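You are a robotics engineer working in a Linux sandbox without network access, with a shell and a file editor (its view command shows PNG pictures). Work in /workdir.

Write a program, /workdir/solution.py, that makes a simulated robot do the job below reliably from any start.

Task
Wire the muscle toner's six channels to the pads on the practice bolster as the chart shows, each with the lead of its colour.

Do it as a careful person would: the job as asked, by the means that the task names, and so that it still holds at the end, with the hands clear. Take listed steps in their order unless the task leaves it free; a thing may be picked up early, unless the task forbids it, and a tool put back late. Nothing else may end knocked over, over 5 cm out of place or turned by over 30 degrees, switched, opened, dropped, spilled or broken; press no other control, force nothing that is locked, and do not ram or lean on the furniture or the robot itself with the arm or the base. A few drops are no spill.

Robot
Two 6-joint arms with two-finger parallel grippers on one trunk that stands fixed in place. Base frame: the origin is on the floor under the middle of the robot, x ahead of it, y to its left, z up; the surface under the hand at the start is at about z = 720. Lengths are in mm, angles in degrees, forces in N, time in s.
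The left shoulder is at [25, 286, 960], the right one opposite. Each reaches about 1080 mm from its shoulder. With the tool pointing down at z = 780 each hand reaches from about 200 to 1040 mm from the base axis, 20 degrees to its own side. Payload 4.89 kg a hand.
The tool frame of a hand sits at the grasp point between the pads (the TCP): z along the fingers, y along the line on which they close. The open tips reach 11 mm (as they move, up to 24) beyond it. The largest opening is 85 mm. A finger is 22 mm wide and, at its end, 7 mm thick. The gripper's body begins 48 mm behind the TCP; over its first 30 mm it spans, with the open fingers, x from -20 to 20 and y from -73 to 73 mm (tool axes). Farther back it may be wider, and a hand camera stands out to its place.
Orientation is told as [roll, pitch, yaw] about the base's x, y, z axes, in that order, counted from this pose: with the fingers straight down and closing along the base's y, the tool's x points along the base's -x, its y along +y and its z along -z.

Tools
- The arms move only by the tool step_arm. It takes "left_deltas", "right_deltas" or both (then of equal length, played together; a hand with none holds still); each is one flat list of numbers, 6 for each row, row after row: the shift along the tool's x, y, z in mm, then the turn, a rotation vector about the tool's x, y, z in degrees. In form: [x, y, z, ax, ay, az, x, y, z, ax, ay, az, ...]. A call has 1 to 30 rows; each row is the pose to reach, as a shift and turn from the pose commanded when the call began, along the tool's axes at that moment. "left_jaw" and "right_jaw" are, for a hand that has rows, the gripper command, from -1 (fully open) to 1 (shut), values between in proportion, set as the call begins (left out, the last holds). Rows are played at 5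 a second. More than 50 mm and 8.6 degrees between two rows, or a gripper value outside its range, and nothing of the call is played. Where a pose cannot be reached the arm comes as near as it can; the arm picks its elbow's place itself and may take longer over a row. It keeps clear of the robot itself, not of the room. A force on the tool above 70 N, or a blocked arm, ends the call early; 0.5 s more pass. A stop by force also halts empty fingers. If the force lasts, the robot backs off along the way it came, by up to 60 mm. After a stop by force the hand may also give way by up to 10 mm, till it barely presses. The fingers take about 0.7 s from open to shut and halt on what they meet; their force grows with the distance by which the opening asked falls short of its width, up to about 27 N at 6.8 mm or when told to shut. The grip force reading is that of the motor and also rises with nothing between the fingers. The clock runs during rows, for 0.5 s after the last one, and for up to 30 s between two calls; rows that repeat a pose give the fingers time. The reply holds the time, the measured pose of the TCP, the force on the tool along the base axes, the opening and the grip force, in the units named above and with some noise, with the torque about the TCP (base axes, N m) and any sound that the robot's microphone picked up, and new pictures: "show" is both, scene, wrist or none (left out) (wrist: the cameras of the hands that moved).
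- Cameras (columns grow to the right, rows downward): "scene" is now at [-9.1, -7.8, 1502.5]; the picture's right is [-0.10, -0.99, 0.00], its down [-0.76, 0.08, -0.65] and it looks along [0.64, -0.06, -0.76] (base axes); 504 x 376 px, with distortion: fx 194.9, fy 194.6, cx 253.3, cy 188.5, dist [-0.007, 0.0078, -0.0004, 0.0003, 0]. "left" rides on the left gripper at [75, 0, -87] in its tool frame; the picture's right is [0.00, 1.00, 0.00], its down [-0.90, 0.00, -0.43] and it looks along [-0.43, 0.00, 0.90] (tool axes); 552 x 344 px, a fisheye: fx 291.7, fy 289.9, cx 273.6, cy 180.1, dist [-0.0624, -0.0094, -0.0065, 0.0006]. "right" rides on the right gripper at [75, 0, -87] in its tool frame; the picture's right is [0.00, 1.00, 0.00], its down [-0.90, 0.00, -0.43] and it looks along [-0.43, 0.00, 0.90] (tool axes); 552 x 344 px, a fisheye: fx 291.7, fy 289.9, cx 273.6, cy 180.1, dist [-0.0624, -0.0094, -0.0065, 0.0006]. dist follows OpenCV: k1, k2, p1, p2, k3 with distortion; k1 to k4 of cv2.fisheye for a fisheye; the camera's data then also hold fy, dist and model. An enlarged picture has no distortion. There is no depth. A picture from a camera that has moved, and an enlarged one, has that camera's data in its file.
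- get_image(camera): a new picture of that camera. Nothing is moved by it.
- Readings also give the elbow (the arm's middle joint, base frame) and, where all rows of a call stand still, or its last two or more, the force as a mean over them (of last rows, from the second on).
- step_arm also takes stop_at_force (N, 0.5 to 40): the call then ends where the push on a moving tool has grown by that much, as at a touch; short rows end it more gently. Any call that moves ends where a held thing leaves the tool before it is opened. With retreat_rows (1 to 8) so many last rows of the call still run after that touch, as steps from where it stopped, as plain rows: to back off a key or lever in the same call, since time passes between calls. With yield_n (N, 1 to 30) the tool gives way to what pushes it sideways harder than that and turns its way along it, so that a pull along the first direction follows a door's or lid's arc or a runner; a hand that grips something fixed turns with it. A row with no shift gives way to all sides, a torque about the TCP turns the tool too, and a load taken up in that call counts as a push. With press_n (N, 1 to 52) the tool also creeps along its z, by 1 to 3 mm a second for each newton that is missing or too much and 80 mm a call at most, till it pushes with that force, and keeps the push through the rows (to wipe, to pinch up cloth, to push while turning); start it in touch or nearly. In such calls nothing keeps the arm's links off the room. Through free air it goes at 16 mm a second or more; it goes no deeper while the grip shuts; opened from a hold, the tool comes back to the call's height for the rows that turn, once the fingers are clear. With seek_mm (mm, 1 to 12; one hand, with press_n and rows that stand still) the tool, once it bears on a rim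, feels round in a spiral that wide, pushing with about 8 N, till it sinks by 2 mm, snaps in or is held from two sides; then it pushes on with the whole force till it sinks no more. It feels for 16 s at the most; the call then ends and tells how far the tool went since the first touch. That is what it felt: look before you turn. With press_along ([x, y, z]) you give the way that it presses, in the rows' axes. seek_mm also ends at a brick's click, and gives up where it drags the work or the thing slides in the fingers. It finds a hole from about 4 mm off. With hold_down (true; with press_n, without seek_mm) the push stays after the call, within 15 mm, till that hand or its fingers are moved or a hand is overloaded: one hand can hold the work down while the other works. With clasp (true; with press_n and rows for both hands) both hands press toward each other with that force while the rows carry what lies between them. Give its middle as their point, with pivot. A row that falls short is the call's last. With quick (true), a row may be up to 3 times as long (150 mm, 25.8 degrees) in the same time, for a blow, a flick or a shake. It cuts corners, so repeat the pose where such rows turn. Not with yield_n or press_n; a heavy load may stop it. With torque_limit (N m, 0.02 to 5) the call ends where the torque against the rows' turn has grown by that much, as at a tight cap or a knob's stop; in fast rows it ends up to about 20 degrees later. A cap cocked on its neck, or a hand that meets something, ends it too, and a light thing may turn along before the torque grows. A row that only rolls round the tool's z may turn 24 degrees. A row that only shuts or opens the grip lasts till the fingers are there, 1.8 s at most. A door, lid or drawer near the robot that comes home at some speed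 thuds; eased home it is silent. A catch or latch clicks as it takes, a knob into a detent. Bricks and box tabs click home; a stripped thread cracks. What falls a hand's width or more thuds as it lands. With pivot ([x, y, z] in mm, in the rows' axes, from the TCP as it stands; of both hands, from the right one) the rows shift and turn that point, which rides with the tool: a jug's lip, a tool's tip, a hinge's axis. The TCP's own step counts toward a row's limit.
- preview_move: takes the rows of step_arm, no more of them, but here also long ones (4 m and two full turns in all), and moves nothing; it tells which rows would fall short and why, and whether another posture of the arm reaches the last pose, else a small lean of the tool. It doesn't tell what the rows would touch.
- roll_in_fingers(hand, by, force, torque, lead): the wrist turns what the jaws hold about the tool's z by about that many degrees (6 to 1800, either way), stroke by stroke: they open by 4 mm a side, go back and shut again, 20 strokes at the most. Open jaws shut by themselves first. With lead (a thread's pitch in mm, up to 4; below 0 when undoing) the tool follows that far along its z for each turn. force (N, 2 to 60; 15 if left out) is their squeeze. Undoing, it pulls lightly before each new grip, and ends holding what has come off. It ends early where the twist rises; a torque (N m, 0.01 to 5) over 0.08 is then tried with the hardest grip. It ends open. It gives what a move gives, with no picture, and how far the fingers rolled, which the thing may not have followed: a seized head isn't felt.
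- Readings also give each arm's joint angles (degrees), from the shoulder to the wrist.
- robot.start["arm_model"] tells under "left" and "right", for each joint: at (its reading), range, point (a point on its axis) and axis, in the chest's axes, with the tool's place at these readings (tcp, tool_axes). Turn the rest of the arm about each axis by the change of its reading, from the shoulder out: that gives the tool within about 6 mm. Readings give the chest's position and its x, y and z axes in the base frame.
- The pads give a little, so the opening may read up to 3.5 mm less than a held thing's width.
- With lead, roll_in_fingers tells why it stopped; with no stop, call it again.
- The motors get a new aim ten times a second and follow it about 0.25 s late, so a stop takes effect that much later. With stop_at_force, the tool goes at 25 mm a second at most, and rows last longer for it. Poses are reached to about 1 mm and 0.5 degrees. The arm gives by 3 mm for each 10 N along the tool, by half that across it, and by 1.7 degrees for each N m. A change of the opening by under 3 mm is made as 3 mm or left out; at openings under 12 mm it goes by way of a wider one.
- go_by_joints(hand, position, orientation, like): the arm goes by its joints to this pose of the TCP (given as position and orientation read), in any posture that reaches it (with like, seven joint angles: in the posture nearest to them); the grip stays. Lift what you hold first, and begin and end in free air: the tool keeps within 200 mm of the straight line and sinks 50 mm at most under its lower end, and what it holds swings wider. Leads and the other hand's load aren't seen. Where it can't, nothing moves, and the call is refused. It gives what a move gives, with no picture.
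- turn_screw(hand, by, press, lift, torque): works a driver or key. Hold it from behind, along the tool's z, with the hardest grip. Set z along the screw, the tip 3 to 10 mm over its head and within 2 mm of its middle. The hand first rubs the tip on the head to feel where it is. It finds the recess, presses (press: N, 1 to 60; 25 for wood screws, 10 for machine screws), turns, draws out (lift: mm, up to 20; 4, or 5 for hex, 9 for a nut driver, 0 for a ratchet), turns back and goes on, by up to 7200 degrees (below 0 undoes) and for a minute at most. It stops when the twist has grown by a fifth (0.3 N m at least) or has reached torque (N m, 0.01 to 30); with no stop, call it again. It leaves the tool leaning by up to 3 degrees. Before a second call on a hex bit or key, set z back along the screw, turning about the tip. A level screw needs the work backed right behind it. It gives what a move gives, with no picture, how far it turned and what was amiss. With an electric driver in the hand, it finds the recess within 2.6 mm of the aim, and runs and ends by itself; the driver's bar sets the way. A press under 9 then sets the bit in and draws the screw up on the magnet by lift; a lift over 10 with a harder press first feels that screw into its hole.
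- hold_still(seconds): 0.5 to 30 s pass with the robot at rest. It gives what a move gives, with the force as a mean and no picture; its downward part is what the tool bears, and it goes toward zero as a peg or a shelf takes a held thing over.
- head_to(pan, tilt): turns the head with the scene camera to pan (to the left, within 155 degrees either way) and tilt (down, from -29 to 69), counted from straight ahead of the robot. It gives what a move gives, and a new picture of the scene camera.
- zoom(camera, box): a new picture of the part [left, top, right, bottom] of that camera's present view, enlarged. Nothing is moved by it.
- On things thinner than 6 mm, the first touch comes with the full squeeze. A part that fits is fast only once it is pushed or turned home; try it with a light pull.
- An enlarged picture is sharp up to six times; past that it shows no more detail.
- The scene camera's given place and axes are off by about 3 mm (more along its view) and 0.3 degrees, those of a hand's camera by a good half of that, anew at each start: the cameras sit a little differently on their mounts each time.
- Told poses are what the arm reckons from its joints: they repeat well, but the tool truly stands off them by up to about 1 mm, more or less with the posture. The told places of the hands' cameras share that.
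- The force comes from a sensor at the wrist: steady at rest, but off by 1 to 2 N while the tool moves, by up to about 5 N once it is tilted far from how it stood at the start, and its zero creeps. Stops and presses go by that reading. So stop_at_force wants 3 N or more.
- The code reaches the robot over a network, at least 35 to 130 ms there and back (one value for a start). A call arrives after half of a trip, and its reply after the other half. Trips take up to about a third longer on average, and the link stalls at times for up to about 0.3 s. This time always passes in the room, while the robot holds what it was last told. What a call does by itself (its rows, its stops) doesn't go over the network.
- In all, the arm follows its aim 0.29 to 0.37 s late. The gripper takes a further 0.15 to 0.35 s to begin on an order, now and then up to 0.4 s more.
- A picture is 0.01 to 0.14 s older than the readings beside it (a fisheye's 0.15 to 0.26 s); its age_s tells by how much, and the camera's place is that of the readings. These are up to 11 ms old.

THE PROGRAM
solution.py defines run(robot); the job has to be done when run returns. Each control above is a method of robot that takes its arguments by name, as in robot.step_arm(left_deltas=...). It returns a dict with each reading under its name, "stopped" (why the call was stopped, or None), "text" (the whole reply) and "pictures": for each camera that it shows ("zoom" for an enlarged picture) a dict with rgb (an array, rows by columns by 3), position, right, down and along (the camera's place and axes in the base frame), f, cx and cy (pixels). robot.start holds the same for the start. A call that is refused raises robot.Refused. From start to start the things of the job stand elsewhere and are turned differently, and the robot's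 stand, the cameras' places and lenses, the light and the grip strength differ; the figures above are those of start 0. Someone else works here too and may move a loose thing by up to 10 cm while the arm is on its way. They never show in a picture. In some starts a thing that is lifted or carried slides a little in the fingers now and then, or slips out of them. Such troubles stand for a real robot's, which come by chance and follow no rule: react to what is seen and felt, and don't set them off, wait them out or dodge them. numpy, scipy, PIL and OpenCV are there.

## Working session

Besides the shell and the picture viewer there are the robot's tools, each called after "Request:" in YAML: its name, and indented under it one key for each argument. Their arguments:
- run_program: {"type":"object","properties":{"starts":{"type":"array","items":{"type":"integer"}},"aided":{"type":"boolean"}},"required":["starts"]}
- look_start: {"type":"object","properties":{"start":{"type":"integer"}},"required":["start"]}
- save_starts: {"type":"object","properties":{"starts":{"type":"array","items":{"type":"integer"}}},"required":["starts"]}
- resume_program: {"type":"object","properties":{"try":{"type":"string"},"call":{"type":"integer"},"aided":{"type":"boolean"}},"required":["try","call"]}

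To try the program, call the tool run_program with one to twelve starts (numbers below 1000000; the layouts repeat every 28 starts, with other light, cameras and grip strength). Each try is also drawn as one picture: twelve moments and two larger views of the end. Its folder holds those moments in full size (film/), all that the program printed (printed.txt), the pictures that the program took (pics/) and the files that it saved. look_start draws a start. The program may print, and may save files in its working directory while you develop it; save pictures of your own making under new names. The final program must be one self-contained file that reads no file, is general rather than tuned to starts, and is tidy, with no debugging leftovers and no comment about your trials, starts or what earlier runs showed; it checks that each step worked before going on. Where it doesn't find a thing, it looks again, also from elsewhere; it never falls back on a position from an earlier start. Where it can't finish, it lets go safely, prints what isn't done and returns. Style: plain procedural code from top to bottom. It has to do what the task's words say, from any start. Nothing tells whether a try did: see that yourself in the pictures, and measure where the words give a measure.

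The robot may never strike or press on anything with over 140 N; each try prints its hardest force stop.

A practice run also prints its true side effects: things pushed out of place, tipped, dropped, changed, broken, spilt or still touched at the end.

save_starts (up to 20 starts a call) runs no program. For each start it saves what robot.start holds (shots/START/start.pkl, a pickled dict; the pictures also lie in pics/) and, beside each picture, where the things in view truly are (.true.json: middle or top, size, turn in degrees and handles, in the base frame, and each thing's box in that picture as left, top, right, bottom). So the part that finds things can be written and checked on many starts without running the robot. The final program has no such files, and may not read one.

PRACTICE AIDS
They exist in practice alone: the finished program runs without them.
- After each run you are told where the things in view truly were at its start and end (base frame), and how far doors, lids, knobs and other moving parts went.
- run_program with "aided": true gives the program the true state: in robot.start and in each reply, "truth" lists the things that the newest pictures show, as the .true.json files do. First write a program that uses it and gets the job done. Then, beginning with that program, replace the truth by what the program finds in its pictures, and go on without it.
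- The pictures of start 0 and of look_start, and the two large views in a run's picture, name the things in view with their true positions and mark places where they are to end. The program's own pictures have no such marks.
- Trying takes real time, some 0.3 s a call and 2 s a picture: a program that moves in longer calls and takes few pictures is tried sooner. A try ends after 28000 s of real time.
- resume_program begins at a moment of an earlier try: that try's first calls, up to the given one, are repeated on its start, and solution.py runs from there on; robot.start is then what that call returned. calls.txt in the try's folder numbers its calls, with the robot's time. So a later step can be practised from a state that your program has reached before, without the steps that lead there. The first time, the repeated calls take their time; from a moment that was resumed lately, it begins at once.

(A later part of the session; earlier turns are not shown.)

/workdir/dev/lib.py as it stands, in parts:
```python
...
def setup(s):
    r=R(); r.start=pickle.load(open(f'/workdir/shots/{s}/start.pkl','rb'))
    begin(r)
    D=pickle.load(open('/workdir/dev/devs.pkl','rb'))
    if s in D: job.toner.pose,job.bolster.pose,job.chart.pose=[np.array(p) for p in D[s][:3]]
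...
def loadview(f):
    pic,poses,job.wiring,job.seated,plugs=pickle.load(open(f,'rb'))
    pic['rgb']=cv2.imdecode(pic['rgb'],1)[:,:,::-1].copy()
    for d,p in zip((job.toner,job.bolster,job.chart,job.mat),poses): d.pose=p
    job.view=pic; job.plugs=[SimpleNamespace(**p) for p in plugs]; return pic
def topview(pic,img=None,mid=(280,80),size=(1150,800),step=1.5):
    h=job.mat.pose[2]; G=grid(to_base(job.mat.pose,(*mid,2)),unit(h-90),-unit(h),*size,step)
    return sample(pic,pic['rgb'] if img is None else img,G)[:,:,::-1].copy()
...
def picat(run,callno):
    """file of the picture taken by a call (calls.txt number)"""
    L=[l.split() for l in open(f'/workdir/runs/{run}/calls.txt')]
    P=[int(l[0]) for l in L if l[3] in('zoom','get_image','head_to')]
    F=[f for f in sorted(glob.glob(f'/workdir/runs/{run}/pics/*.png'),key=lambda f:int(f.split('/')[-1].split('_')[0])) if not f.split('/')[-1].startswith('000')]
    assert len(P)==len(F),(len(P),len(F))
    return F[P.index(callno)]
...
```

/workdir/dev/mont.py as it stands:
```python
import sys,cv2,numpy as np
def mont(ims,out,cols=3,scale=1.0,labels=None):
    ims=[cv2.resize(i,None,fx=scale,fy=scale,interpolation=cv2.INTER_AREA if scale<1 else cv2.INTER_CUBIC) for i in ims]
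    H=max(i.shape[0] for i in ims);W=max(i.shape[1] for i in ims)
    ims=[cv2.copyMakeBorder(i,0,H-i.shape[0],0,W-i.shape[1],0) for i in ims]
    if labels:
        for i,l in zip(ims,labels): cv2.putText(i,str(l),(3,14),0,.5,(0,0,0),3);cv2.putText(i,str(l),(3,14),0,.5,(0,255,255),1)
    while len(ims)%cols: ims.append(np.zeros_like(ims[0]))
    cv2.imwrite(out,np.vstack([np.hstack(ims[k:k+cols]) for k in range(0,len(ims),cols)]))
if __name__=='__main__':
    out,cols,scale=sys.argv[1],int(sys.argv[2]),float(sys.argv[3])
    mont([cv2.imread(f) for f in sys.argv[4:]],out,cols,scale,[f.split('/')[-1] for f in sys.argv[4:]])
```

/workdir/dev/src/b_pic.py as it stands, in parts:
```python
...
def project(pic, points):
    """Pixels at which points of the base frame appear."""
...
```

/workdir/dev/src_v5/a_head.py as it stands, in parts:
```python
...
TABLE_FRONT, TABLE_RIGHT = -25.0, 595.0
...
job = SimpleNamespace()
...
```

```bash
cd /workdir && for r in 048_start44 048_start45 048_start47; do echo == $r; grep -n -B3 -A3 'force on the\|above 70\|overload' runs/$r/log.txt | cut -c1-260 | head -60; done
```

```text
== 048_start44
11-30#10   move left [1030.0, 511.0, 955.0] off [0.3, 0.8, 0.1] [0.0, 48.0, 169.0] F [-0.7, -3.0, 0.1] w 0.0 j7 159.1 
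12-32#11   move left [1110.0, 495.0, 851.0] off [0.1, -0.7, 0.2] [0.0, 48.0, 169.0] F [-0.6, -2.8, 0.2] w 0.0 j7 161.2 
13-34#12   move left [1110.0, 495.0, 821.0] off [0.3, 0.6, -0.0] [0.0, 48.0, 169.0] F [-0.4, -2.6, 0.3] w 0.0 j7 161.2 
14:36#13   shift left [-20.8, -21.6, 0.0] at [1102.5, 487.9, 822.1] F [1.0, -2.1, 1.5] w 0.0 stopped in row 5 (left hand): the force on the tool changed by as much as was asked; the commanded pose now li
15-38#14   shift left [-20.1, -20.9, -2.0] at [1085.6, 476.4, 825.7] F [13.3, 13.6, 8.7] w 0.0 
16-39#15   shift left [4.2, 4.3, 12.0] at [1086.8, 471.5, 831.5] F [-0.4, -2.8, -0.2] w 0.0 
17-40#16   shift left [0.0, 0.0, 45.0] at [1087.1, 471.6, 876.4] F [-0.7, -3.1, -0.1] w 0.0 
--
43-69#31   move left [510.0, 57.0, 764.0] off [-0.1, 0.1, 0.3] [-0.0, -0.0, 172.0] F [0.1, 0.2, 0.1] w 20.8 j7 -162.6 
44-70#32   move left [510.0, 57.0, 750.0] off [-0.3, 0.1, 0.2] [-0.0, 0.0, 172.0] F [0.3, 0.3, 0.2] w 20.8 j7 -162.5 
45-72#33   shift left [0.0, 0.0, 0.0] at [509.5, 56.6, 749.7] F [0.1, 0.3, 0.4] w 16.0 
46:74#34   shift left [-0.0, -0.0, -11.7] at [509.3, 56.7, 744.4] F [0.7, 0.1, 0.9] w 16.0 stopped in row 4 (left hand): the force on the tool changed by as much as was asked; the commanded pose now li
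47-75#35   shift left [0.0, 0.0, 1.5] at [509.8, 56.6, 745.9] F [-0.4, 0.0, 0.7] w 16.0 
48-77#36   shift left [0.0, 0.0, 0.0] at [509.7, 56.6, 745.9] F [-0.3, -0.1, 0.2] w 12.4 
49-77#36 PICK left red along -5.0 raised 0.4 width 12.4 offset [-4.9, 0.0, 19.5]
--
53-86#39   move right [938.0, -208.0, 809.0] off [-0.3, -0.4, 0.1] [-0.0, -0.0, 45.0] F [0.1, -0.1, 0.0] w 20.8 j7 -39.6 
54-86#40 PIN at [-4.0, -19.0, 0.0]
55-88#41   move right [905.0, -255.0, 762.0] off [0.2, 0.0, 0.4] [0.0, 0.0, 45.0] F [0.3, 0.1, -0.3] w 0.0 j7 -42.9 
56:90#42   shift right [-0.0, -0.0, -28.0] at [906.2, -255.0, 751.7] F [-0.3, -0.4, 1.9] w 0.0 stopped in row 5 (right hand): the force on the tool changed by as much as was asked; the commanded pose now l
57-90#42 touch [1.0, 0.3, 4.7]
58-92#43   shift right [0.0, 0.0, 0.0] at [905.7, -255.2, 748.9] F [-0.2, -0.8, 12.2] w 0.0 
59-96#44   move left [510.0, 57.0, 859.0] off [-0.2, 0.2, 0.4] [-0.0, -0.0, 172.0] F [0.0, 0.0, -0.1] w 12.4 j7 -162.6 
--
77-160#63 GRIP pin 8.5 tilt 0.0 offset [-4.3, 0.7, 19.5]
78-166#64   move right [813.0, 200.0, 940.0] off [1.7, -1.7, 2.0] [-1.0, 60.0, -132.0] F [-2.4, 1.6, 0.3] w 0.0 j7 169.0 
79-169#65   move right [876.0, 272.0, 850.0] off [-0.9, 1.0, -0.0] [0.0, 60.0, -132.0] F [-1.9, 1.5, 0.1] w 10.0 j7 170.2 
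80:171#66   shift right [-0.0, -0.0, -28.0] at [875.6, 272.5, 836.2] F [-2.0, 1.6, 1.2] w 10.0 stopped in row 6 (right hand): the force on the tool changed by as much as was asked; the commanded pose now l
81-171#66 touch [-0.8, 0.9, 1.7]
82-173#67   shift right [0.0, 0.0, 0.0] at [875.1, 272.0, 835.7] F [-5.8, -1.5, 30.6] w 10.0 
83-175#68   shift right [0.0, 0.0, 0.0] at [875.0, 271.5, 835.3] F [-13.4, -6.3, 49.6] w 10.4 
--
120-224#93   move left [537.0, 193.0, 764.0] off [-0.5, -0.1, -0.4] [-0.0, -0.0, -136.0] F [0.1, 0.4, 0.0] w 20.8 j7 -125.1 
121-225#94   move left [537.0, 193.0, 750.0] off [0.1, -0.1, 0.6] [0.0, 0.0, -136.0] F [-0.3, 0.6, 0.3] w 20.8 j7 -125.5 
122-227#95   shift left [0.0, 0.0, 0.0] at [537.2, 193.2, 750.1] F [0.0, 0.5, 0.2] w 16.0 
123:228#96   shift left [-0.0, -0.0, -12.1] at [537.3, 193.3, 744.3] F [0.5, 0.0, 1.0] w 16.0 stopped in row 4 (left hand): the force on the tool changed by as much as was asked; the commanded pose now li
124-229#97   shift left [0.0, 0.0, 1.5] at [537.2, 193.2, 745.6] F [0.2, 0.2, 0.7] w 16.0 
125-231#98   shift left [0.0, 0.0, 0.0] at [537.3, 193.2, 745.6] F [0.3, -0.1, 0.6] w 12.4 
126-231#98 PICK left red along -5.0 raised 0.3 width 12.4 offset [-5.2, -0.0, 19.3]
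--
134-249#106 GRIP pin 8.5 tilt 0.0 offset [-5.0, 0.5, 19.3]
135-253#107   move right [611.0, 21.0, 916.0] off [-1.4, 0.6, -0.4] [0.0, 60.0, -101.0] F [-1.5, 1.2, 0.7] w 10.0 j7 129.3 
136-255#108   move right [629.0, 115.0, 826.0] off [0.7, -0.3, 0.7] [0.0, 60.0, -101.0] F [-1.5, 1.7, 0.7] w 10.0 j7 139.7 
137:257#109   shift right [-0.0, -0.0, -28.0] at [630.3, 114.3, 809.7] F [-1.7, 1.4, 1.0] w 10.0 stopped in row 6 (right hand): the force on the tool changed by as much as was asked; the commanded pose now l
138-257#109 touch [1.1, -0.6, -0.8]
139:259#110   shift right [0.0, 0.0, 0.0] at [630.6, 111.5, 808.8] F [-2.6, -2.8, 5.4] w 10.0 stopped in row 6 (right hand): the force on the tool passed its limit at 70 N (the readings are from after the
140-261#111   shift right [0.0, 0.0, 0.0] at [630.4, 109.9, 807.1] F [-4.3, -5.4, 49.7] w 10.0 
141-264#112   move left [679.0, 280.0, 795.0] off [0.1, -0.1, -0.3] [0.0, -0.0, -47.0] F [0.2, 0.3, -0.4] w 12.4 j7 -46.2 
142-264#114 hole -0.6 -1.0 contrast 0.61
--
174-301#134   move left [472.0, -143.0, 764.0] off [-0.0, -0.7, -0.1] [0.0, -0.0, 148.0] F [0.6, -0.2, 0.1] w 20.8 j7 -169.4 
175-302#135   move left [472.0, -143.0, 750.0] off [0.1, 0.1, 0.1] [0.0, 0.0, 148.0] F [0.4, 0.1, 0.4] w 20.8 j7 -169.3 
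176-304#136   shift left [0.0, 0.0, 0.0] at [471.7, -142.5, 749.6] F [0.2, 0.0, 0.0] w 15.6 
177:305#137   shift left [-0.0, -0.0, -11.6] at [471.9, -142.6, 744.5] F [0.1, 0.0, 1.2] w 15.6 stopped in row 4 (left hand): the force on the tool changed by as much as was asked; the commanded pose now li
178-306#138   shift left [0.0, 0.0, 1.5] at [472.0, -142.5, 745.6] F [-0.1, 0.0, 0.0] w 15.6 
179-308#139   shift left [0.0, 0.0, 0.0] at [472.1, -142.5, 745.6] F [0.0, 0.0, 0.4] w 12.0 
180-308#139 PICK left green along -5.0 raised 0.5 width 12.0 offset [-5.4, 0.0, 19.1]
--
184-318#142   move right [652.0, -178.0, 809.0] off [-0.5, 0.3, 0.6] [0.0, -0.0, 45.0] F [0.2, -0.3, 0.4] w 20.8 j7 -34.8 
185-318#143 PIN at [5.0, -5.5, 0.0]
== 048_start45
28-35#16   move left [514.0, -186.0, 764.0] off [-0.1, -0.4, -0.5] [-0.0, 0.0, 104.0] F [0.2, 0.2, 0.7] w 21.2 j7 146.8 
29-36#17   move left [514.0, -186.0, 750.0] off [0.0, 0.9, 0.4] [-0.0, 0.0, 104.0] F [-0.1, -0.3, 0.7] w 21.2 j7 147.2 
30-38#18   shift left [0.0, 0.0, 0.0] at [514.2, -185.5, 749.9] F [-0.1, -0.4, 0.5] w 16.4 
31:40#19   shift left [-0.0, -0.0, -11.9] at [514.3, -185.8, 744.3] F [0.4, -0.4, 1.3] w 16.4 stopped in row 4 (left hand): the force on the tool changed by as much as was asked; the commanded pose now li
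32-40#20   shift left [0.0, 0.0, 1.5] at [514.1, -185.7, 745.2] F [0.8, -0.8, 0.2] w 16.4 
33-42#21   shift left [0.0, 0.0, 0.0] at [514.1, -185.8, 745.3] F [0.6, -0.4, -0.1] w 12.0 
34-42#21 PICK left green along -5.0 raised 0.3 width 12.0 offset [-4.4, 0.0, 19.0]
--
53-104#39 GRIP pin 8.3 tilt 0.0 offset [-4.0, 0.5, 19.0]
54-108#40   move right [849.0, 53.0, 940.0] off [-0.5, 0.8, -0.3] [0.0, 60.0, -127.0] F [-1.9, -2.3, -2.3] w 85.2 j7 157.6 
55-111#41   move right [906.0, 130.0, 850.0] off [0.6, -0.0, 0.9] [0.0, 60.0, -126.0] F [-2.4, -1.8, -2.8] w 10.0 j7 160.9 
56:112#42   shift right [-0.0, -0.0, -28.0] at [906.9, 129.3, 834.7] F [-1.8, -2.1, -1.4] w 10.0 stopped in row 6 (right hand): the force on the tool changed by as much as was asked; the commanded pose now l
57-112#42 touch [0.7, -0.5, 0.2]
58-115#43   shift right [0.0, 0.0, 0.0] at [906.1, 128.8, 834.1] F [-3.1, -2.7, 30.0] w 10.4 
59-117#44   shift right [0.0, 0.0, 0.0] at [906.0, 128.5, 833.7] F [-8.2, -5.8, 49.4] w 10.4 
--
96-157#69   move left [493.0, -26.0, 764.0] off [-0.1, 0.0, 0.0] [0.0, -0.0, -132.0] F [0.1, 0.3, 0.3] w 20.8 j7 -98.4 
97-158#70   move left [493.0, -26.0, 750.0] off [-0.2, -0.2, 0.1] [-0.0, 0.0, -132.0] F [0.8, 0.3, 0.7] w 20.8 j7 -98.7 
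98-160#71   shift left [0.0, 0.0, 0.0] at [493.0, -26.5, 749.6] F [1.2, 0.1, 1.1] w 15.9 
99:161#72   shift left [-0.0, -0.0, -11.6] at [493.5, -26.8, 744.4] F [1.4, 0.0, 0.5] w 15.9 stopped in row 4 (left hand): the force on the tool changed by as much as was asked; the commanded pose now li
100-162#73   shift left [0.0, 0.0, 1.5] at [493.4, -26.5, 745.2] F [1.1, 0.1, -0.1] w 15.9 
101-164#74   shift left [0.0, 0.0, 0.0] at [493.5, -26.5, 745.3] F [1.1, 0.2, -0.5] w 12.4 
102-164#74 PICK left green along -5.0 raised 0.4 width 12.4 offset [-5.1, -0.0, 18.9]
--
110-187#82 GRIP pin 8.5 tilt 0.0 offset [-4.5, 0.7, 18.9]
111-190#83   move right [635.0, -91.0, 916.0] off [-1.2, 0.1, 0.4] [-0.0, 60.0, -110.0] F [-1.4, -2.5, -2.0] w 10.0 j7 125.4 
112-193#84   move right [667.0, -2.0, 826.0] off [1.0, 0.6, 0.5] [0.0, 60.0, -109.0] F [-1.5, -2.7, -2.6] w 10.0 j7 137.9 
113:195#85   shift right [-0.0, -0.0, -28.0] at [668.5, -0.6, 808.4] F [-1.3, -2.0, -1.7] w 10.0 stopped in row 6 (right hand): the force on the tool changed by as much as was asked; the commanded pose now l
114-195#85 touch [1.2, 1.0, -2.1]
115-197#86   shift right [0.0, 0.0, 0.0] at [668.2, -3.2, 806.4] F [-4.0, -6.6, 29.1] w 10.0 
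116-199#87   shift right [0.0, 0.0, 0.0] at [668.1, -3.9, 805.6] F [-6.2, -8.4, 50.7] w 10.4 
--
154-242#114   move left [621.0, -224.0, 764.0] off [0.0, -0.3, -0.4] [0.0, 0.0, 132.0] F [0.1, 1.0, 0.6] w 20.8 j7 172.0 
155-244#115   move left [621.0, -224.0, 750.0] off [0.1, -0.5, 0.4] [0.0, 0.0, 132.0] F [0.8, 0.5, 0.3] w 20.8 j7 172.0 
156-246#116   shift left [0.0, 0.0, 0.0] at [621.0, -224.6, 749.9] F [0.4, 0.6, 0.5] w 15.6 
157:247#117   shift left [-0.0, -0.0, -11.9] at [621.2, -224.2, 744.0] F [0.2, 0.3, 1.1] w 15.6 stopped in row 4 (left hand): the force on the tool changed by as much as was asked; the commanded pose now li
158-248#118   shift left [0.0, 0.0, 1.5] at [621.3, -224.0, 745.1] F [0.1, 0.3, 0.1] w 15.6 
159-250#119   shift left [0.0, 0.0, 0.0] at [621.3, -224.0, 745.2] F [0.1, 0.0, 0.5] w 12.4 
160-250#119 PICK left red along -5.0 raised 0.0 width 12.4 offset [-5.2, 0.0, 19.2]
--
164-260#122   move right [848.0, -465.0, 809.0] off [-0.5, -0.3, 0.4] [-0.0, 0.0, 45.0] F [-0.1, 0.0, -0.5] w 21.2 j7 -57.6 
165-260#123 PIN at [2.0, -14.5, 0.0]
166-262#124   move right [822.0, -507.0, 762.0] off [-0.0, 0.8, -0.4] [0.0, -0.0, 45.0] F [0.1, 0.1, -0.5] w 0.0 j7 -61.7 
167:263#125   shift right [-0.0, -0.0, -28.0] at [822.7, -507.9, 747.1] F [-0.6, -0.3, 1.3] w 0.0 stopped in row 6 (right hand): the force on the tool changed by as much as was asked; the commanded pose now l
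168-263#125 touch [0.5, -0.4, 0.1]
169-265#126   shift right [0.0, 0.0, 0.0] at [822.7, -507.9, 746.6] F [-3.8, -0.3, 12.0] w 0.0 
170-270#127   move left [621.0, -224.0, 859.0] off [0.1, -0.3, -0.9] [0.0, 0.0, 132.0] F [0.9, 0.1, -0.8] w 12.4 j7 172.0 
--
188-339#145 GRIP pin 8.3 tilt 0.0 offset [-4.8, 0.9, 19.2]
189-345#146   move right [876.0, 110.0, 940.0] off [-0.1, -0.3, -2.0] [-0.0, 60.0, -138.0] F [-2.4, -3.0, -2.7] w 0.0 j7 169.1 
190-348#147   move right [947.0, 173.0, 850.0] off [-1.3, 1.1, -0.2] [0.0, 60.0, -138.0] F [-2.8, -2.9, -1.7] w 10.0 j7 170.1 
191:350#148   shift right [-0.0, -0.0, -28.0] at [946.0, 174.6, 834.5] F [-2.0, -2.0, -1.0] w 10.0 stopped in row 6 (right hand): the force on the tool changed by as much as was asked; the commanded pose now l
192-350#148 touch [-1.4, 1.2, -0.0]
193-352#149   shift right [0.0, 0.0, 0.0] at [945.6, 174.1, 834.0] F [-10.6, -6.3, 28.8] w 10.0 
194-354#150   shift right [0.0, 0.0, 0.0] at [945.2, 173.7, 833.7] F [-13.6, -8.9, 49.3] w 10.4 
--
225-394#171   move left [566.0, 56.0, 763.0] off [0.1, -0.2, 0.2] [15.0, -0.0, -132.0] F [0.3, -0.3, 0.3] w 20.8 j7 -110.0 
226-395#172   move left [566.0, 56.0, 749.0] off [-0.0, -0.6, -0.3] [15.0, -0.0, -132.0] F [0.7, 0.2, 0.9] w 20.8 j7 -110.0 
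227-397#173   shift left [0.0, 0.0, 0.0] at [566.1, 55.2, 748.4] F [1.0, 0.1, 0.7] w 15.6 
228:398#174   shift left [-0.0, -0.0, -11.2] at [566.1, 55.5, 746.7] F [1.0, 0.3, 2.0] w 15.6 stopped in row 3 (left hand): the force on the tool changed by as much as was asked; the commanded pose now li
== 048_start47
28-35#16   move left [533.0, -237.0, 764.0] off [-0.2, 0.3, 0.0] [0.0, 0.0, 144.0] F [0.3, 0.6, 0.8] w 20.8 j7 -171.2 
29-36#17   move left [533.0, -237.0, 750.0] off [0.0, 0.1, -0.2] [0.0, 0.0, 144.0] F [0.1, 0.4, 0.2] w 20.8 j7 -171.2 
30-38#18   shift left [0.0, 0.0, 0.0] at [533.4, -237.8, 749.6] F [0.2, 0.6, 0.1] w 15.9 
31:40#19   shift left [-0.0, -0.0, -11.6] at [533.3, -237.8, 744.5] F [0.7, 0.0, 1.8] w 15.9 stopped in row 4 (left hand): the force on the tool changed by as much as was asked; the commanded pose now li
32-40#20   shift left [0.0, 0.0, 1.5] at [533.3, -237.7, 745.4] F [0.4, -0.4, 1.3] w 15.9 
33-43#21   shift left [0.0, 0.0, 0.0] at [533.4, -237.7, 745.4] F [0.4, -0.6, 1.4] w 12.4 
34-43#21 PICK left green along -5.0 raised 0.5 width 12.4 offset [-5.4, -0.0, 18.9]
35-44#22   move left [533.0, -238.0, 775.0] off [0.1, 0.2, 0.2] [0.0, 0.0, 144.0] F [0.3, 0.3, 0.5] w 12.4 j7 -171.2 
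36-44#22 PIN orange orange:244 [729.4, 427.7, 6.0]
37:51#23   move right [928.0, -607.0, 859.0] off [-53.9, -12.4, 8.9] [0.0, 4.0, 32.0] F [-9.3, -4.9, 2.8] w 22.8 j7 -53.9 stopped in row 26 (right hand): the force on the tool passed its limit at 86 N (the readings are from after th
38-51#23 TROUBLE work_on a hand was held up on its way
39-56#25   move right [400.0, -560.0, 980.0] off [0.9, 4.3, -6.7] [-0.0, 1.0, -161.0] F [0.6, 0.1, 0.1] w 21.2 j7 116.7 
40-64#27   move left [518.0, -84.0, 784.0] off [0.9, 0.3, 0.5] [0.0, -0.0, 44.0] F [0.7, 0.3, 0.5] w 12.4 j7 80.2 
41-65#28   move left [518.0, -84.0, 761.0] off [-0.4, -0.7, 0.4] [-0.0, -0.0, 44.0] F [0.6, 0.0, 1.3] w 12.0 j7 80.1 
42:67#29   shift left [-0.0, -0.0, -20.0] at [518.3, -84.6, 744.7] F [0.3, 0.4, 1.1] w 12.0 stopped in row 4 (left hand): the force on the tool changed by as much as was asked; the commanded pose now li
43-69#30   shift left [0.0, 0.0, 0.0] at [518.3, -84.6, 744.7] F [-0.1, 0.5, 0.6] w 24.0 
44-70#31   shift left [-0.3, 0.1, 85.0] at [517.7, -83.7, 830.1] F [0.2, 0.3, 0.4] w 24.0 
45-72#32   shift left [-0.5, 0.3, 100.0] at [517.6, -83.8, 930.2] F [-0.1, 0.0, 0.3] w 24.0 
--
66-91#43   move left [514.0, -68.0, 764.0] off [0.4, -0.1, 0.1] [0.0, 0.0, -160.0] F [0.2, 0.8, 0.6] w 20.8 j7 -124.6 
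67-92#44   move left [514.0, -68.0, 750.0] off [-0.7, 0.1, -0.2] [0.0, 0.0, -160.0] F [0.4, 0.8, 1.4] w 20.8 j7 -124.0 
68-94#45   shift left [0.0, 0.0, 0.0] at [512.9, -67.7, 749.3] F [0.0, 0.7, 1.4] w 15.9 
69:95#46   shift left [-0.0, -0.0, -11.3] at [513.1, -68.1, 744.4] F [0.2, 0.2, 0.8] w 15.9 stopped in row 4 (left hand): the force on the tool changed by as much as was asked; the commanded pose now li
70-96#47   shift left [0.0, 0.0, 1.5] at [513.1, -67.9, 745.3] F [0.3, 0.4, 0.1] w 15.9 
71-98#48   shift left [0.0, 0.0, 0.0] at [513.1, -67.9, 745.3] F [0.3, 0.4, 0.1] w 12.4 
72-98#48 PICK left green along -5.0 raised 0.4 width 12.4 offset [-4.6, 0.0, 18.9]
--
76-108#51   move right [758.0, -240.0, 809.0] off [0.2, -1.1, 0.6] [-0.0, -0.0, 45.0] F [-0.3, -0.1, 0.5] w 21.2 j7 -41.4 
77-108#52 PIN at [-1.0, 2.0, 0.0]
78-110#53   move right [729.0, -267.0, 762.0] off [-0.2, 0.3, -0.2] [-0.0, -0.0, 45.0] F [0.2, 0.1, 0.8] w 0.0 j7 -43.4 
79:111#54   shift right [-0.0, -0.0, -28.0] at [729.0, -266.5, 751.2] F [-0.4, -0.3, 2.6] w 0.0 stopped in row 5 (right hand): the force on the tool changed by as much as was asked; the commanded pose now l
80-111#54 touch [0.0, 0.1, 4.2]
81-113#55   shift right [0.0, 0.0, 0.0] at [729.2, -266.4, 750.0] F [-2.6, -0.4, 11.6] w 0.0 
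82-117#56   move left [513.0, -68.0, 859.0] off [-0.1, 0.3, -0.2] [-0.0, -0.0, -160.0] F [-0.1, 0.2, -0.2] w 12.4 j7 -124.6 
--
100-180#74 GRIP pin 7.7 tilt 0.0 offset [-3.8, -1.5, 18.9]
101-185#75   move right [824.0, 154.0, 940.0] off [1.8, -2.4, -0.2] [-0.0, 60.0, -121.0] F [-2.8, 0.0, 0.1] w 0.0 j7 158.6 
102-188#76   move right [872.0, 236.0, 850.0] off [-0.4, 1.3, -0.2] [0.0, 60.0, -120.0] F [-2.4, -0.7, 0.3] w 10.0 j7 161.1 
103:190#77   shift right [-0.0, -0.0, -28.0] at [871.7, 237.2, 836.4] F [-2.6, 0.1, 1.2] w 10.0 stopped in row 6 (right hand): the force on the tool changed by as much as was asked; the commanded pose now l
104-190#77 touch [-0.6, 1.3, 1.9]
105-192#78   shift right [0.0, 0.0, 0.0] at [871.7, 236.6, 835.8] F [-5.0, -0.4, 29.8] w 10.0 
106-194#79   shift right [0.0, 0.0, 0.0] at [871.4, 236.3, 835.4] F [-5.7, -0.2, 49.5] w 10.0 
--
143-240#104   move left [487.0, 130.0, 764.0] off [-0.4, 0.0, -0.1] [0.0, 0.0, -136.0] F [-1.1, -0.1, 0.8] w 20.8 j7 -116.7 
144-242#105   move left [487.0, 130.0, 750.0] off [0.5, 0.0, 0.1] [-0.0, 0.0, -136.0] F [-0.3, -0.2, 0.5] w 20.8 j7 -116.7 
145-243#106   shift left [0.0, 0.0, 0.0] at [487.0, 130.2, 749.5] F [-0.8, -0.2, 0.5] w 15.9 
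146:245#107   shift left [-0.0, -0.0, -11.5] at [486.8, 130.2, 744.3] F [-0.2, 1.0, 0.6] w 15.9 stopped in row 4 (left hand): the force on the tool changed by as much as was asked; the commanded pose now li
147-246#108   shift left [0.0, 0.0, 1.5] at [487.1, 130.1, 745.3] F [-0.1, 0.9, 0.0] w 15.9 
148-248#109   shift left [0.0, 0.0, 0.0] at [487.1, 130.1, 745.3] F [-0.2, 0.3, 0.4] w 12.0 
149-248#109 PICK left green along -5.0 raised 0.3 width 12.0 offset [-5.5, -0.0, 19.0]
--
157-268#117 GRIP pin 8.7 tilt 0.0 offset [-4.7, -1.5, 19.0]
158-272#118   move right [627.0, -4.0, 916.0] off [-0.2, -0.1, 0.3] [-0.0, 60.0, -104.0] F [-2.4, -0.8, 0.4] w 10.0 j7 128.7 
159-274#119   move right [649.0, 89.0, 826.0] off [1.0, 0.1, -0.5] [1.0, 60.0, -103.0] F [-2.3, -0.6, 0.4] w 10.0 j7 139.6 
160:276#120   shift right [-0.0, -0.0, -28.0] at [649.9, 88.2, 809.7] F [-3.0, -0.5, 3.0] w 10.0 stopped in row 6 (right hand): the force on the tool changed by as much as was asked; the commanded pose now l
161-276#120 touch [1.0, -0.3, -0.8]
162:277#121   shift right [0.0, 0.0, 0.0] at [649.9, 85.8, 809.1] F [-4.0, -4.4, 5.2] w 10.0 stopped in row 5 (right hand): the force on the tool passed its limit at 70 N (the readings are from after the
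163-279#122   shift right [0.0, 0.0, 0.0] at [649.8, 84.2, 807.0] F [-5.5, -7.2, 49.6] w 10.0 
164-282#123   move left [696.0, 256.0, 794.0] off [0.7, -0.1, -1.0] [0.0, 0.0, -44.0] F [-0.6, 0.2, 0.4] w 12.0 j7 -41.4 
165-282#125 hole -0.8 -1.6 contrast 0.45
```

```bash
cd /workdir && grep -h 'passed its limit' runs/048*/log.txt | cut -c1-200; echo; sed -n 20,30p runs/048_start47/calls.txt | cut -c1-150; ls runs/048_start47/pics | head -20; cat > dev/x.py <<'E'
exec(open('/workdir/dev/lib.py').read())
setup(1)
p=loadview('/workdir/runs/048_start47/view_012.pkl')
im=p['rgb'][:,:,::-1].copy()
q=project(p,np.array([[928,-607,720.],[874,-619,868.]]))
for x in q: cv2.circle(im,tuple(int(v) for v in x),12,(0,0,255),2)
f=picat('048_start47',24)
a=cv2.imread(f)
mont([cv2.resize(im,(1000,int(1000*im.shape[0]/im.shape[1]))),cv2.resize(a,(1000,746))],'/workdir/v/a.png',2,0.9)
E
python dev/x.py
```

```text
259#110   shift right [0.0, 0.0, 0.0] at [630.6, 111.5, 808.8] F [-2.6, -2.8, 5.4] w 10.0 stopped in row 6 (right hand): the force on the tool passed its limit at 70 N (the readings are from after the
912#401   shift right [0.0, 0.0, 0.0] at [630.4, 111.5, 809.1] F [-1.7, 0.7, 3.4] w 10.0 stopped in row 5 (right hand): the force on the tool passed its limit at 70 N (the readings are from after the
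1184#520   shift right [0.0, 0.0, 0.0] at [630.2, 111.2, 808.6] F [-1.3, 1.6, 1.4] w 10.0 stopped in row 7 (right hand): the force on the tool passed its limit at 70 N (the readings are from after the
1327#600   shift right [0.0, 0.0, 0.0] at [633.5, -37.7, 808.0] F [-2.2, -6.9, 2.6] w 10.0 stopped in row 5 (right hand): the force on the tool passed its limit at 70 N (the readings are from after th
51#23   move right [928.0, -607.0, 859.0] off [-53.9, -12.4, 8.9] [0.0, 4.0, 32.0] F [-9.3, -4.9, 2.8] w 22.8 j7 -53.9 stopped in row 26 (right hand): the force on the tool passed its limit at 86 N (t
277#121   shift right [0.0, 0.0, 0.0] at [649.9, 85.8, 809.1] F [-4.0, -4.4, 5.2] w 10.0 stopped in row 5 (right hand): the force on the tool passed its limit at 70 N (the readings are from after the
1247#570   shift right [0.0, 0.0, 0.0] at [617.5, 53.1, 809.3] F [-4.6, -3.7, 4.5] w 10.0 stopped in row 4 (right hand): the force on the tool passed its limit at 70 N (the readings are from after the
1455#668   shift right [0.0, 0.0, 0.0] at [618.0, 53.7, 809.2] F [-3.8, -4.6, 3.4] w 10.0 stopped in row 4 (right hand): the force on the tool passed its limit at 70 N (the readings are from after the

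20 40.5 s step_arm
21 42.6 s step_arm
22 44.4 s step_arm
23 50.7 s step_arm
24 50.7 s get_image
25 56.2 s step_arm
26 60.3 s step_arm
27 64.2 s step_arm
28 65.3 s step_arm
29 66.9 s step_arm
30 68.8 s step_arm
000_left.json
000_left.png
000_right.json
000_right.png
000_scene.json
000_scene.png
002_scene.json
002_scene.png
003_zoom.json
003_zoom.png
004_zoom.json
004_zoom.png
005_zoom.json
005_zoom.png
007_zoom.json
007_zoom.png
008_scene.json
008_scene.png
009_zoom.json
009_zoom.png
```

View /workdir/v/a.png

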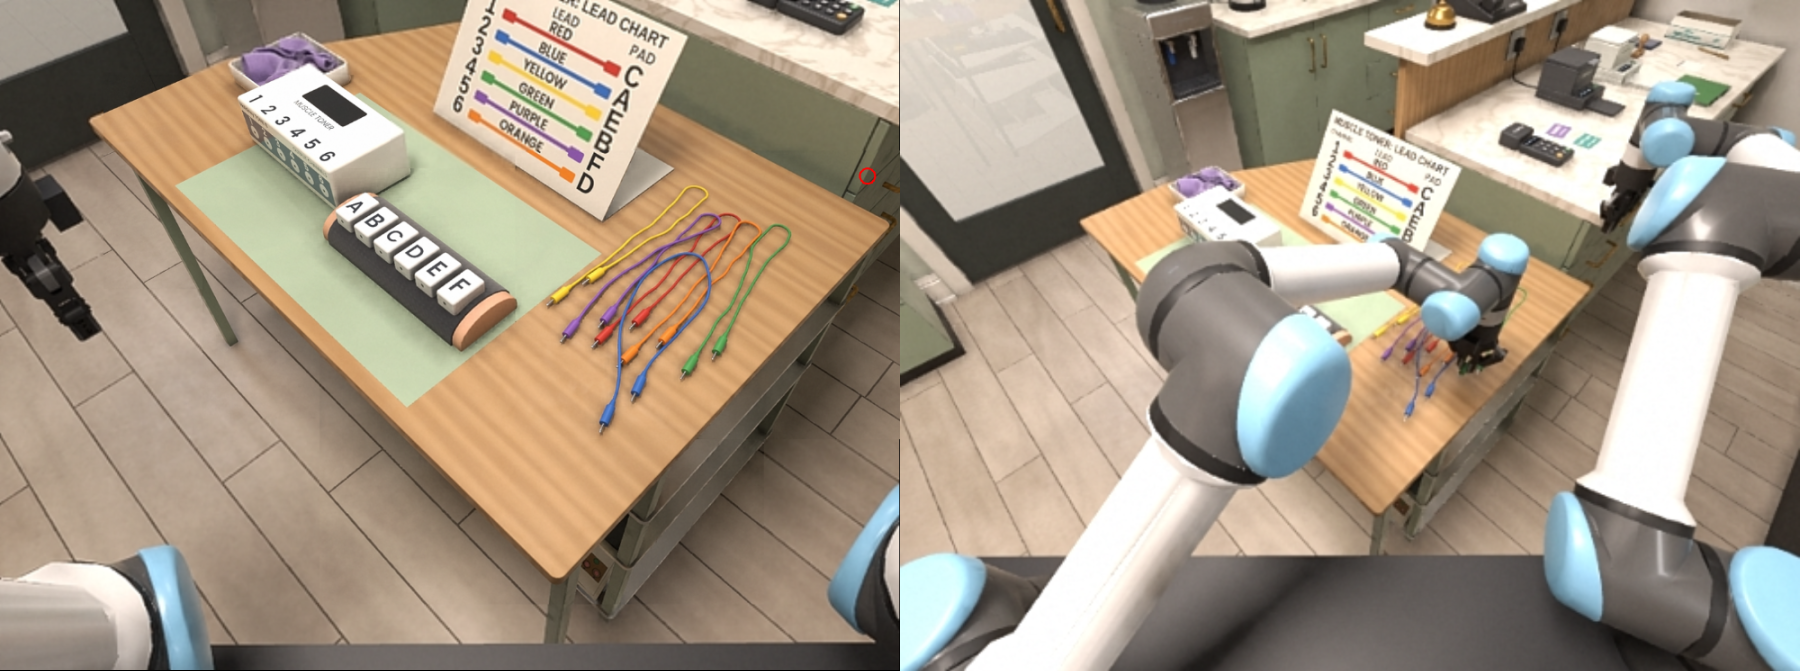

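```bash
cd /workdir && cat > dev/x.py <<'E'
exec(open('/workdir/dev/lib.py').read())
setup(1)
seen={}
for r in sorted(glob.glob('/workdir/runs/*_start*')):
    s=int(r.split('start')[-1])%28
    fs=sorted(glob.glob(r+'/view_*.pkl'),key=lambda f:int(f.split('_')[-1][:-4]))
    if fs and int(fs[0].split('_')[-1][:-4])<40:
        try:
            loadview(fs[0])
            if not job.seated: seen[s]=fs[0]
        except Exception as e: pass
print(sorted(seen))
pickle.dump(seen,open('/workdir/dev/firstviews.pkl','wb'))
ims=[];lab=[]
for s,f in sorted(seen.items()):
    p=loadview(f); im=topview(p,None,(400,350),(900,1200),3.0)
    def px(x,y): return (int((y-350+450)/3),int((400+600-x)/3))
    cv2.line(im,px(TABLE_FRONT,-100),px(TABLE_FRONT,TABLE_RIGHT),(0,0,255),1)
    cv2.line(im,px(TABLE_FRONT,TABLE_RIGHT),px(720,TABLE_RIGHT),(0,0,255),1)
    cv2.line(im,px(720,-100),px(720,TABLE_RIGHT),(0,0,255),1)
    ims.append(im);lab.append(s)
mont(ims,'/workdir/v/a.png',6,1,lab)
E
python dev/x.py
```

```text
[0, 1, 2, 3, 4, 5, 6, 7, 8, 9, 10, 11, 12, 13, 14, 15, 16, 17, 18, 19]
```

View /workdir/v/a.png

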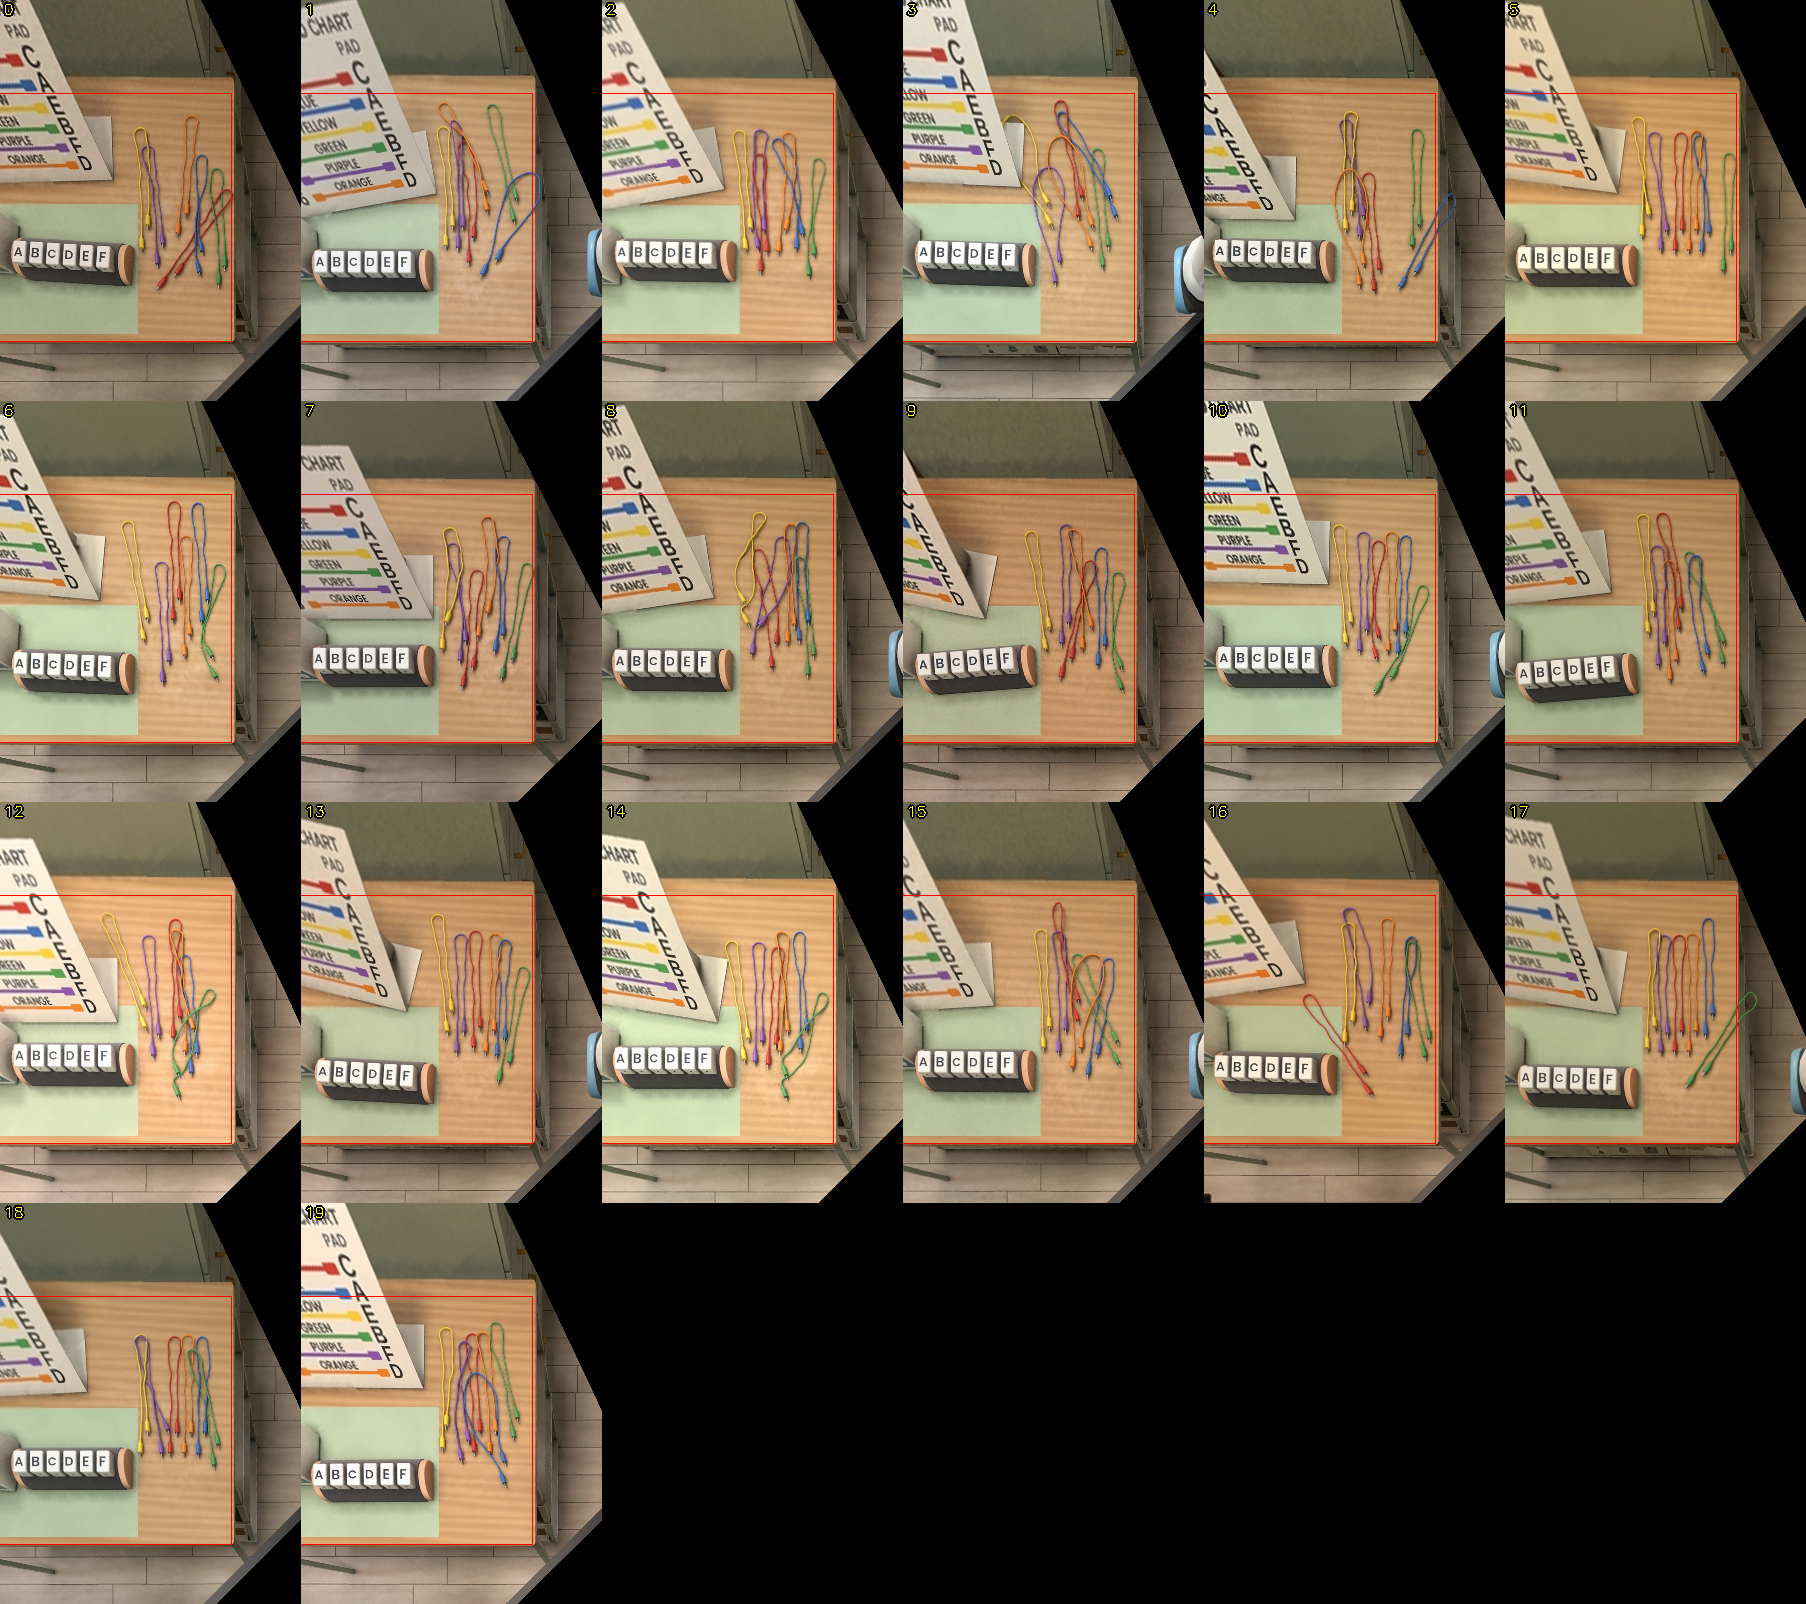

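```bash
cd /workdir && grep -n -B14 -A1 'TROUBLE' runs/048_start28/log.txt | cut -c1-230; grep -n -B9 -A1 'TROUBLE' runs/048_start35/log.txt | cut -c1-230;  grep -n -B14 -A1 'did not come' runs/048_start47/log.txt | cut -c1-230
```

```text
172-308#131   shift left [0.0, 0.0, 1.5] at [410.5, -146.7, 746.0] F [0.5, 0.3, 0.4] w 15.6 
173-310#132   shift left [0.0, 0.0, 0.0] at [410.5, -146.7, 746.1] F [0.3, -0.1, 0.6] w 12.5 
174-310#132 PICK left green along -5.0 raised 0.2 width 12.5 offset [-5.4, -0.0, 19.9]
175-312#133   move left [410.0, -147.0, 776.0] off [-0.2, 0.1, -0.1] [0.0, 0.0, 142.0] F [0.3, 0.9, -0.3] w 12.5 j7 -171.8 
176-312#133 PIN red red:1816 [287.0, 435.5, 6.0]
177-319#134   move right [606.0, -325.0, 859.0] off [0.2, -0.0, 0.4] [-0.0, -0.0, 45.0] F [-0.2, 0.4, -0.7] w 20.8 j7 -49.1 
178-320#135   move right [606.0, -325.0, 809.0] off [-0.3, 0.1, -0.1] [0.0, 0.0, 45.0] F [0.4, 0.6, -0.1] w 20.8 j7 -49.1 
179-320#136 PIN at [-2.5, 2.0, 0.0]
180-323#137   move right [575.0, -351.0, 762.0] off [-0.1, 0.5, 0.0] [0.0, -0.0, 45.0] F [0.3, -0.1, -0.4] w 0.0 j7 -52.3 
181-324#138   shift right [-0.0, -0.0, -28.0] at [575.4, -350.4, 747.7] F [0.1, 0.1, 2.1] w 0.0 stopped in row 6 (right hand): the force on the tool changed by as much as was asked; the commanded pose now l
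182-324#138 touch [0.2, 0.4, 0.7]
183-326#139   shift right [0.0, 0.0, 0.0] at [575.3, -350.4, 747.6] F [0.4, 0.3, 3.6] w 0.0 
184-329#140   shift right [0.0, 0.0, 0.0] at [575.1, -350.3, 747.7] F [1.9, -0.2, 0.5] w 0.0 
185-331#141   shift right [0.0, 0.0, 0.0] at [574.6, -350.1, 747.5] F [1.1, -0.8, 1.0] w 0.0 
186:331#141 TROUBLE work_on the right hand could not keep its push
187-332#143   shift right [-0.2, -0.2, 100.0] at [574.7, -350.6, 844.0] F [0.3, 0.8, 0.1] w 0.0 
572-1036#466   move right [908.0, -225.0, 809.0] off [0.1, 0.2, 0.3] [-0.0, 0.0, 46.0] F [1.0, 0.8, -0.1] w 20.8 j7 -41.5 
573-1036#467 PIN at [0.5, -7.0, 0.0]
574-1038#468   move right [880.0, -261.0, 762.0] off [-0.3, -0.2, 0.7] [0.0, 0.0, 45.0] F [1.3, 0.8, -0.3] w 0.0 j7 -43.4 
575-1039#469   shift right [-0.0, -0.0, -28.0] at [879.7, -260.6, 746.7] F [-0.2, 0.6, 2.0] w 0.0 stopped in row 6 (right hand): the force on the tool changed by as much as was asked; the commanded pose now l
576-1039#469 touch [-0.3, -0.0, -0.3]
577-1041#470   shift right [0.0, 0.0, 0.0] at [879.7, -260.6, 746.4] F [-3.1, 0.2, 11.6] w 0.0 
578-1046#471   move left [684.0, -28.0, 859.0] off [0.3, 0.5, -0.3] [0.0, -0.0, 132.0] F [0.8, 0.2, -1.1] w 12.0 j7 157.7 
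579-1053#472   move left [682.0, -27.0, 1190.0] off [-0.0, -1.9, -167.0] [-0.0, 2.0, 132.0] F [2.6, -2.5, -2.9] w 12.0 j7 157.7 stopped in row 6 (left hand): the force on the tool changed by as much as was asked; the commanded pos
580-1055#473   shift left [0.2, 0.2, -20.0] at [682.4, -28.2, 1003.5] F [0.7, -0.2, -1.0] w 12.0 
581:1055#473 TROUBLE work_on the left hand was held up on its way
582-1056#475   shift right [-0.0, -0.0, 100.0] at [879.6, -260.6, 840.3] F [0.8, 0.6, -1.0] w 0.0 
--
606-1103#495   move left [621.0, -41.0, 764.0] off [0.1, -0.2, -0.6] [0.0, 0.0, 132.0] F [1.3, 0.3, -0.3] w 20.8 j7 160.8 
607-1105#496   move left [621.0, -41.0, 750.0] off [0.0, -0.5, 0.5] [-0.0, -0.0, 132.0] F [0.5, -0.4, -0.3] w 20.8 j7 160.9 
608-1106#497   shift left [0.0, 0.0, 0.0] at [621.2, -41.5, 750.1] F [0.6, -0.4, -0.3] w 16.1 
609-1108#498   shift left [-0.0, -0.0, -12.1] at [621.4, -41.3, 744.0] F [0.6, -0.3, 0.7] w 16.1 stopped in row 4 (left hand): the force on the tool changed by as much as was asked; the commanded pose now li
610-1109#499   shift left [0.0, 0.0, 1.5] at [621.3, -41.4, 744.8] F [0.3, -0.1, -0.6] w 16.1 
611-1111#500   shift left [0.0, 0.0, 0.0] at [621.4, -41.4, 744.8] F [0.2, -0.1, -0.5] w 12.0 
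612-1111#500 PICK left purple along -5.0 raised 0.0 width 12.0 offset [-5.2, 0.0, 18.8]
613-1113#501   move left [621.0, -41.0, 775.0] off [-0.1, 0.0, 0.6] [-0.0, -0.0, 132.0] F [0.7, 0.4, -1.3] w 12.0 j7 160.9 
614-1113#501 PIN yellow yellow:1656 [411.8, 142.3, 6.0]
615:1113#501 TROUBLE work_on the right hand cannot reach a place
616-1116#503   move left [615.0, -39.0, 784.0] off [0.1, 0.0, 0.4] [-0.0, 0.0, 44.0] F [1.4, -0.3, -1.2] w 12.4 j7 72.4 
451-785#358   plug yellow [221.0, 203.0] 132.0 score 0.62 clutter 0.41 pieces 1.0 take [1.0, 1.0] cost 11.0 13.33
452-785#358   plug purple [175.0, 265.0] 144.0 score 0.86 clutter 0.14 pieces 1.0 take [1.0, 1.0] cost 21.0 3.66
453-785#358   plug purple [118.0, 243.0] 144.0 score 0.85 clutter 0.0 pieces 1.0 take [1.0, 1.0] cost 21.0 -0.94
454-797#359   move left [568.0, -112.0, 859.0] off [-0.9, 0.1, -0.2] [-0.0, 0.0, 136.0] F [0.2, 0.3, 0.3] w 20.8 j7 172.0 
455-799#360   move left [568.0, -112.0, 809.0] off [-0.2, 0.5, -0.3] [-0.0, 0.0, 136.0] F [-0.4, -0.5, 1.4] w 20.8 j7 171.9 
456-799#361 close red [581.0, -122.3, 140.0, 9.2] [611.8, -178.3, 140.0, 9.2]
457-799#361 clutter [9.0, 3.0, 0.0, 0.0, 0.0]
458-801#362   move left [585.0, -126.0, 764.0] off [0.3, -0.1, -0.1] [-0.0, -0.0, 136.0] F [0.7, -0.1, 0.7] w 20.8 j7 172.0 
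459-802#363   move left [585.0, -126.0, 750.0] off [0.2, 0.0, 2.6] [-0.0, -0.0, 136.0] F [0.2, -0.8, 1.6] w 20.8 j7 172.0 stopped in row 3 (left hand): the force on the tool changed by as much as was asked; the commanded pose now 
460-804#364   shift left [0.0, 0.0, 0.0] at [585.1, -125.5, 752.3] F [0.4, -0.9, 1.6] w 15.9 
461-805#365   shift left [-0.0, -0.0, -14.3] at [585.2, -125.6, 752.1] F [0.0, -0.4, 1.9] w 15.9 stopped in row 2 (left hand): the force on the tool changed by as much as was asked; the commanded pose now li
462-806#366   shift left [0.0, 0.0, 1.5] at [585.3, -125.4, 752.9] F [-0.1, -0.6, 1.4] w 15.9 
463-808#367   shift left [0.0, 0.0, 0.0] at [585.6, -125.4, 756.1] F [0.0, -0.1, 6.2] w 0.0 
464-808#367 PICK left red along -5.0 raised 8.1 width 0.0 offset [-5.5, 0.0, 24.0]
465:808#367 TROUBLE work_on the red lead did not come between the fingers
466-810#369   shift left [0.0, 0.0, 0.0] at [585.6, -125.3, 756.3] F [-0.7, -0.5, 0.0] w 24.0 
```

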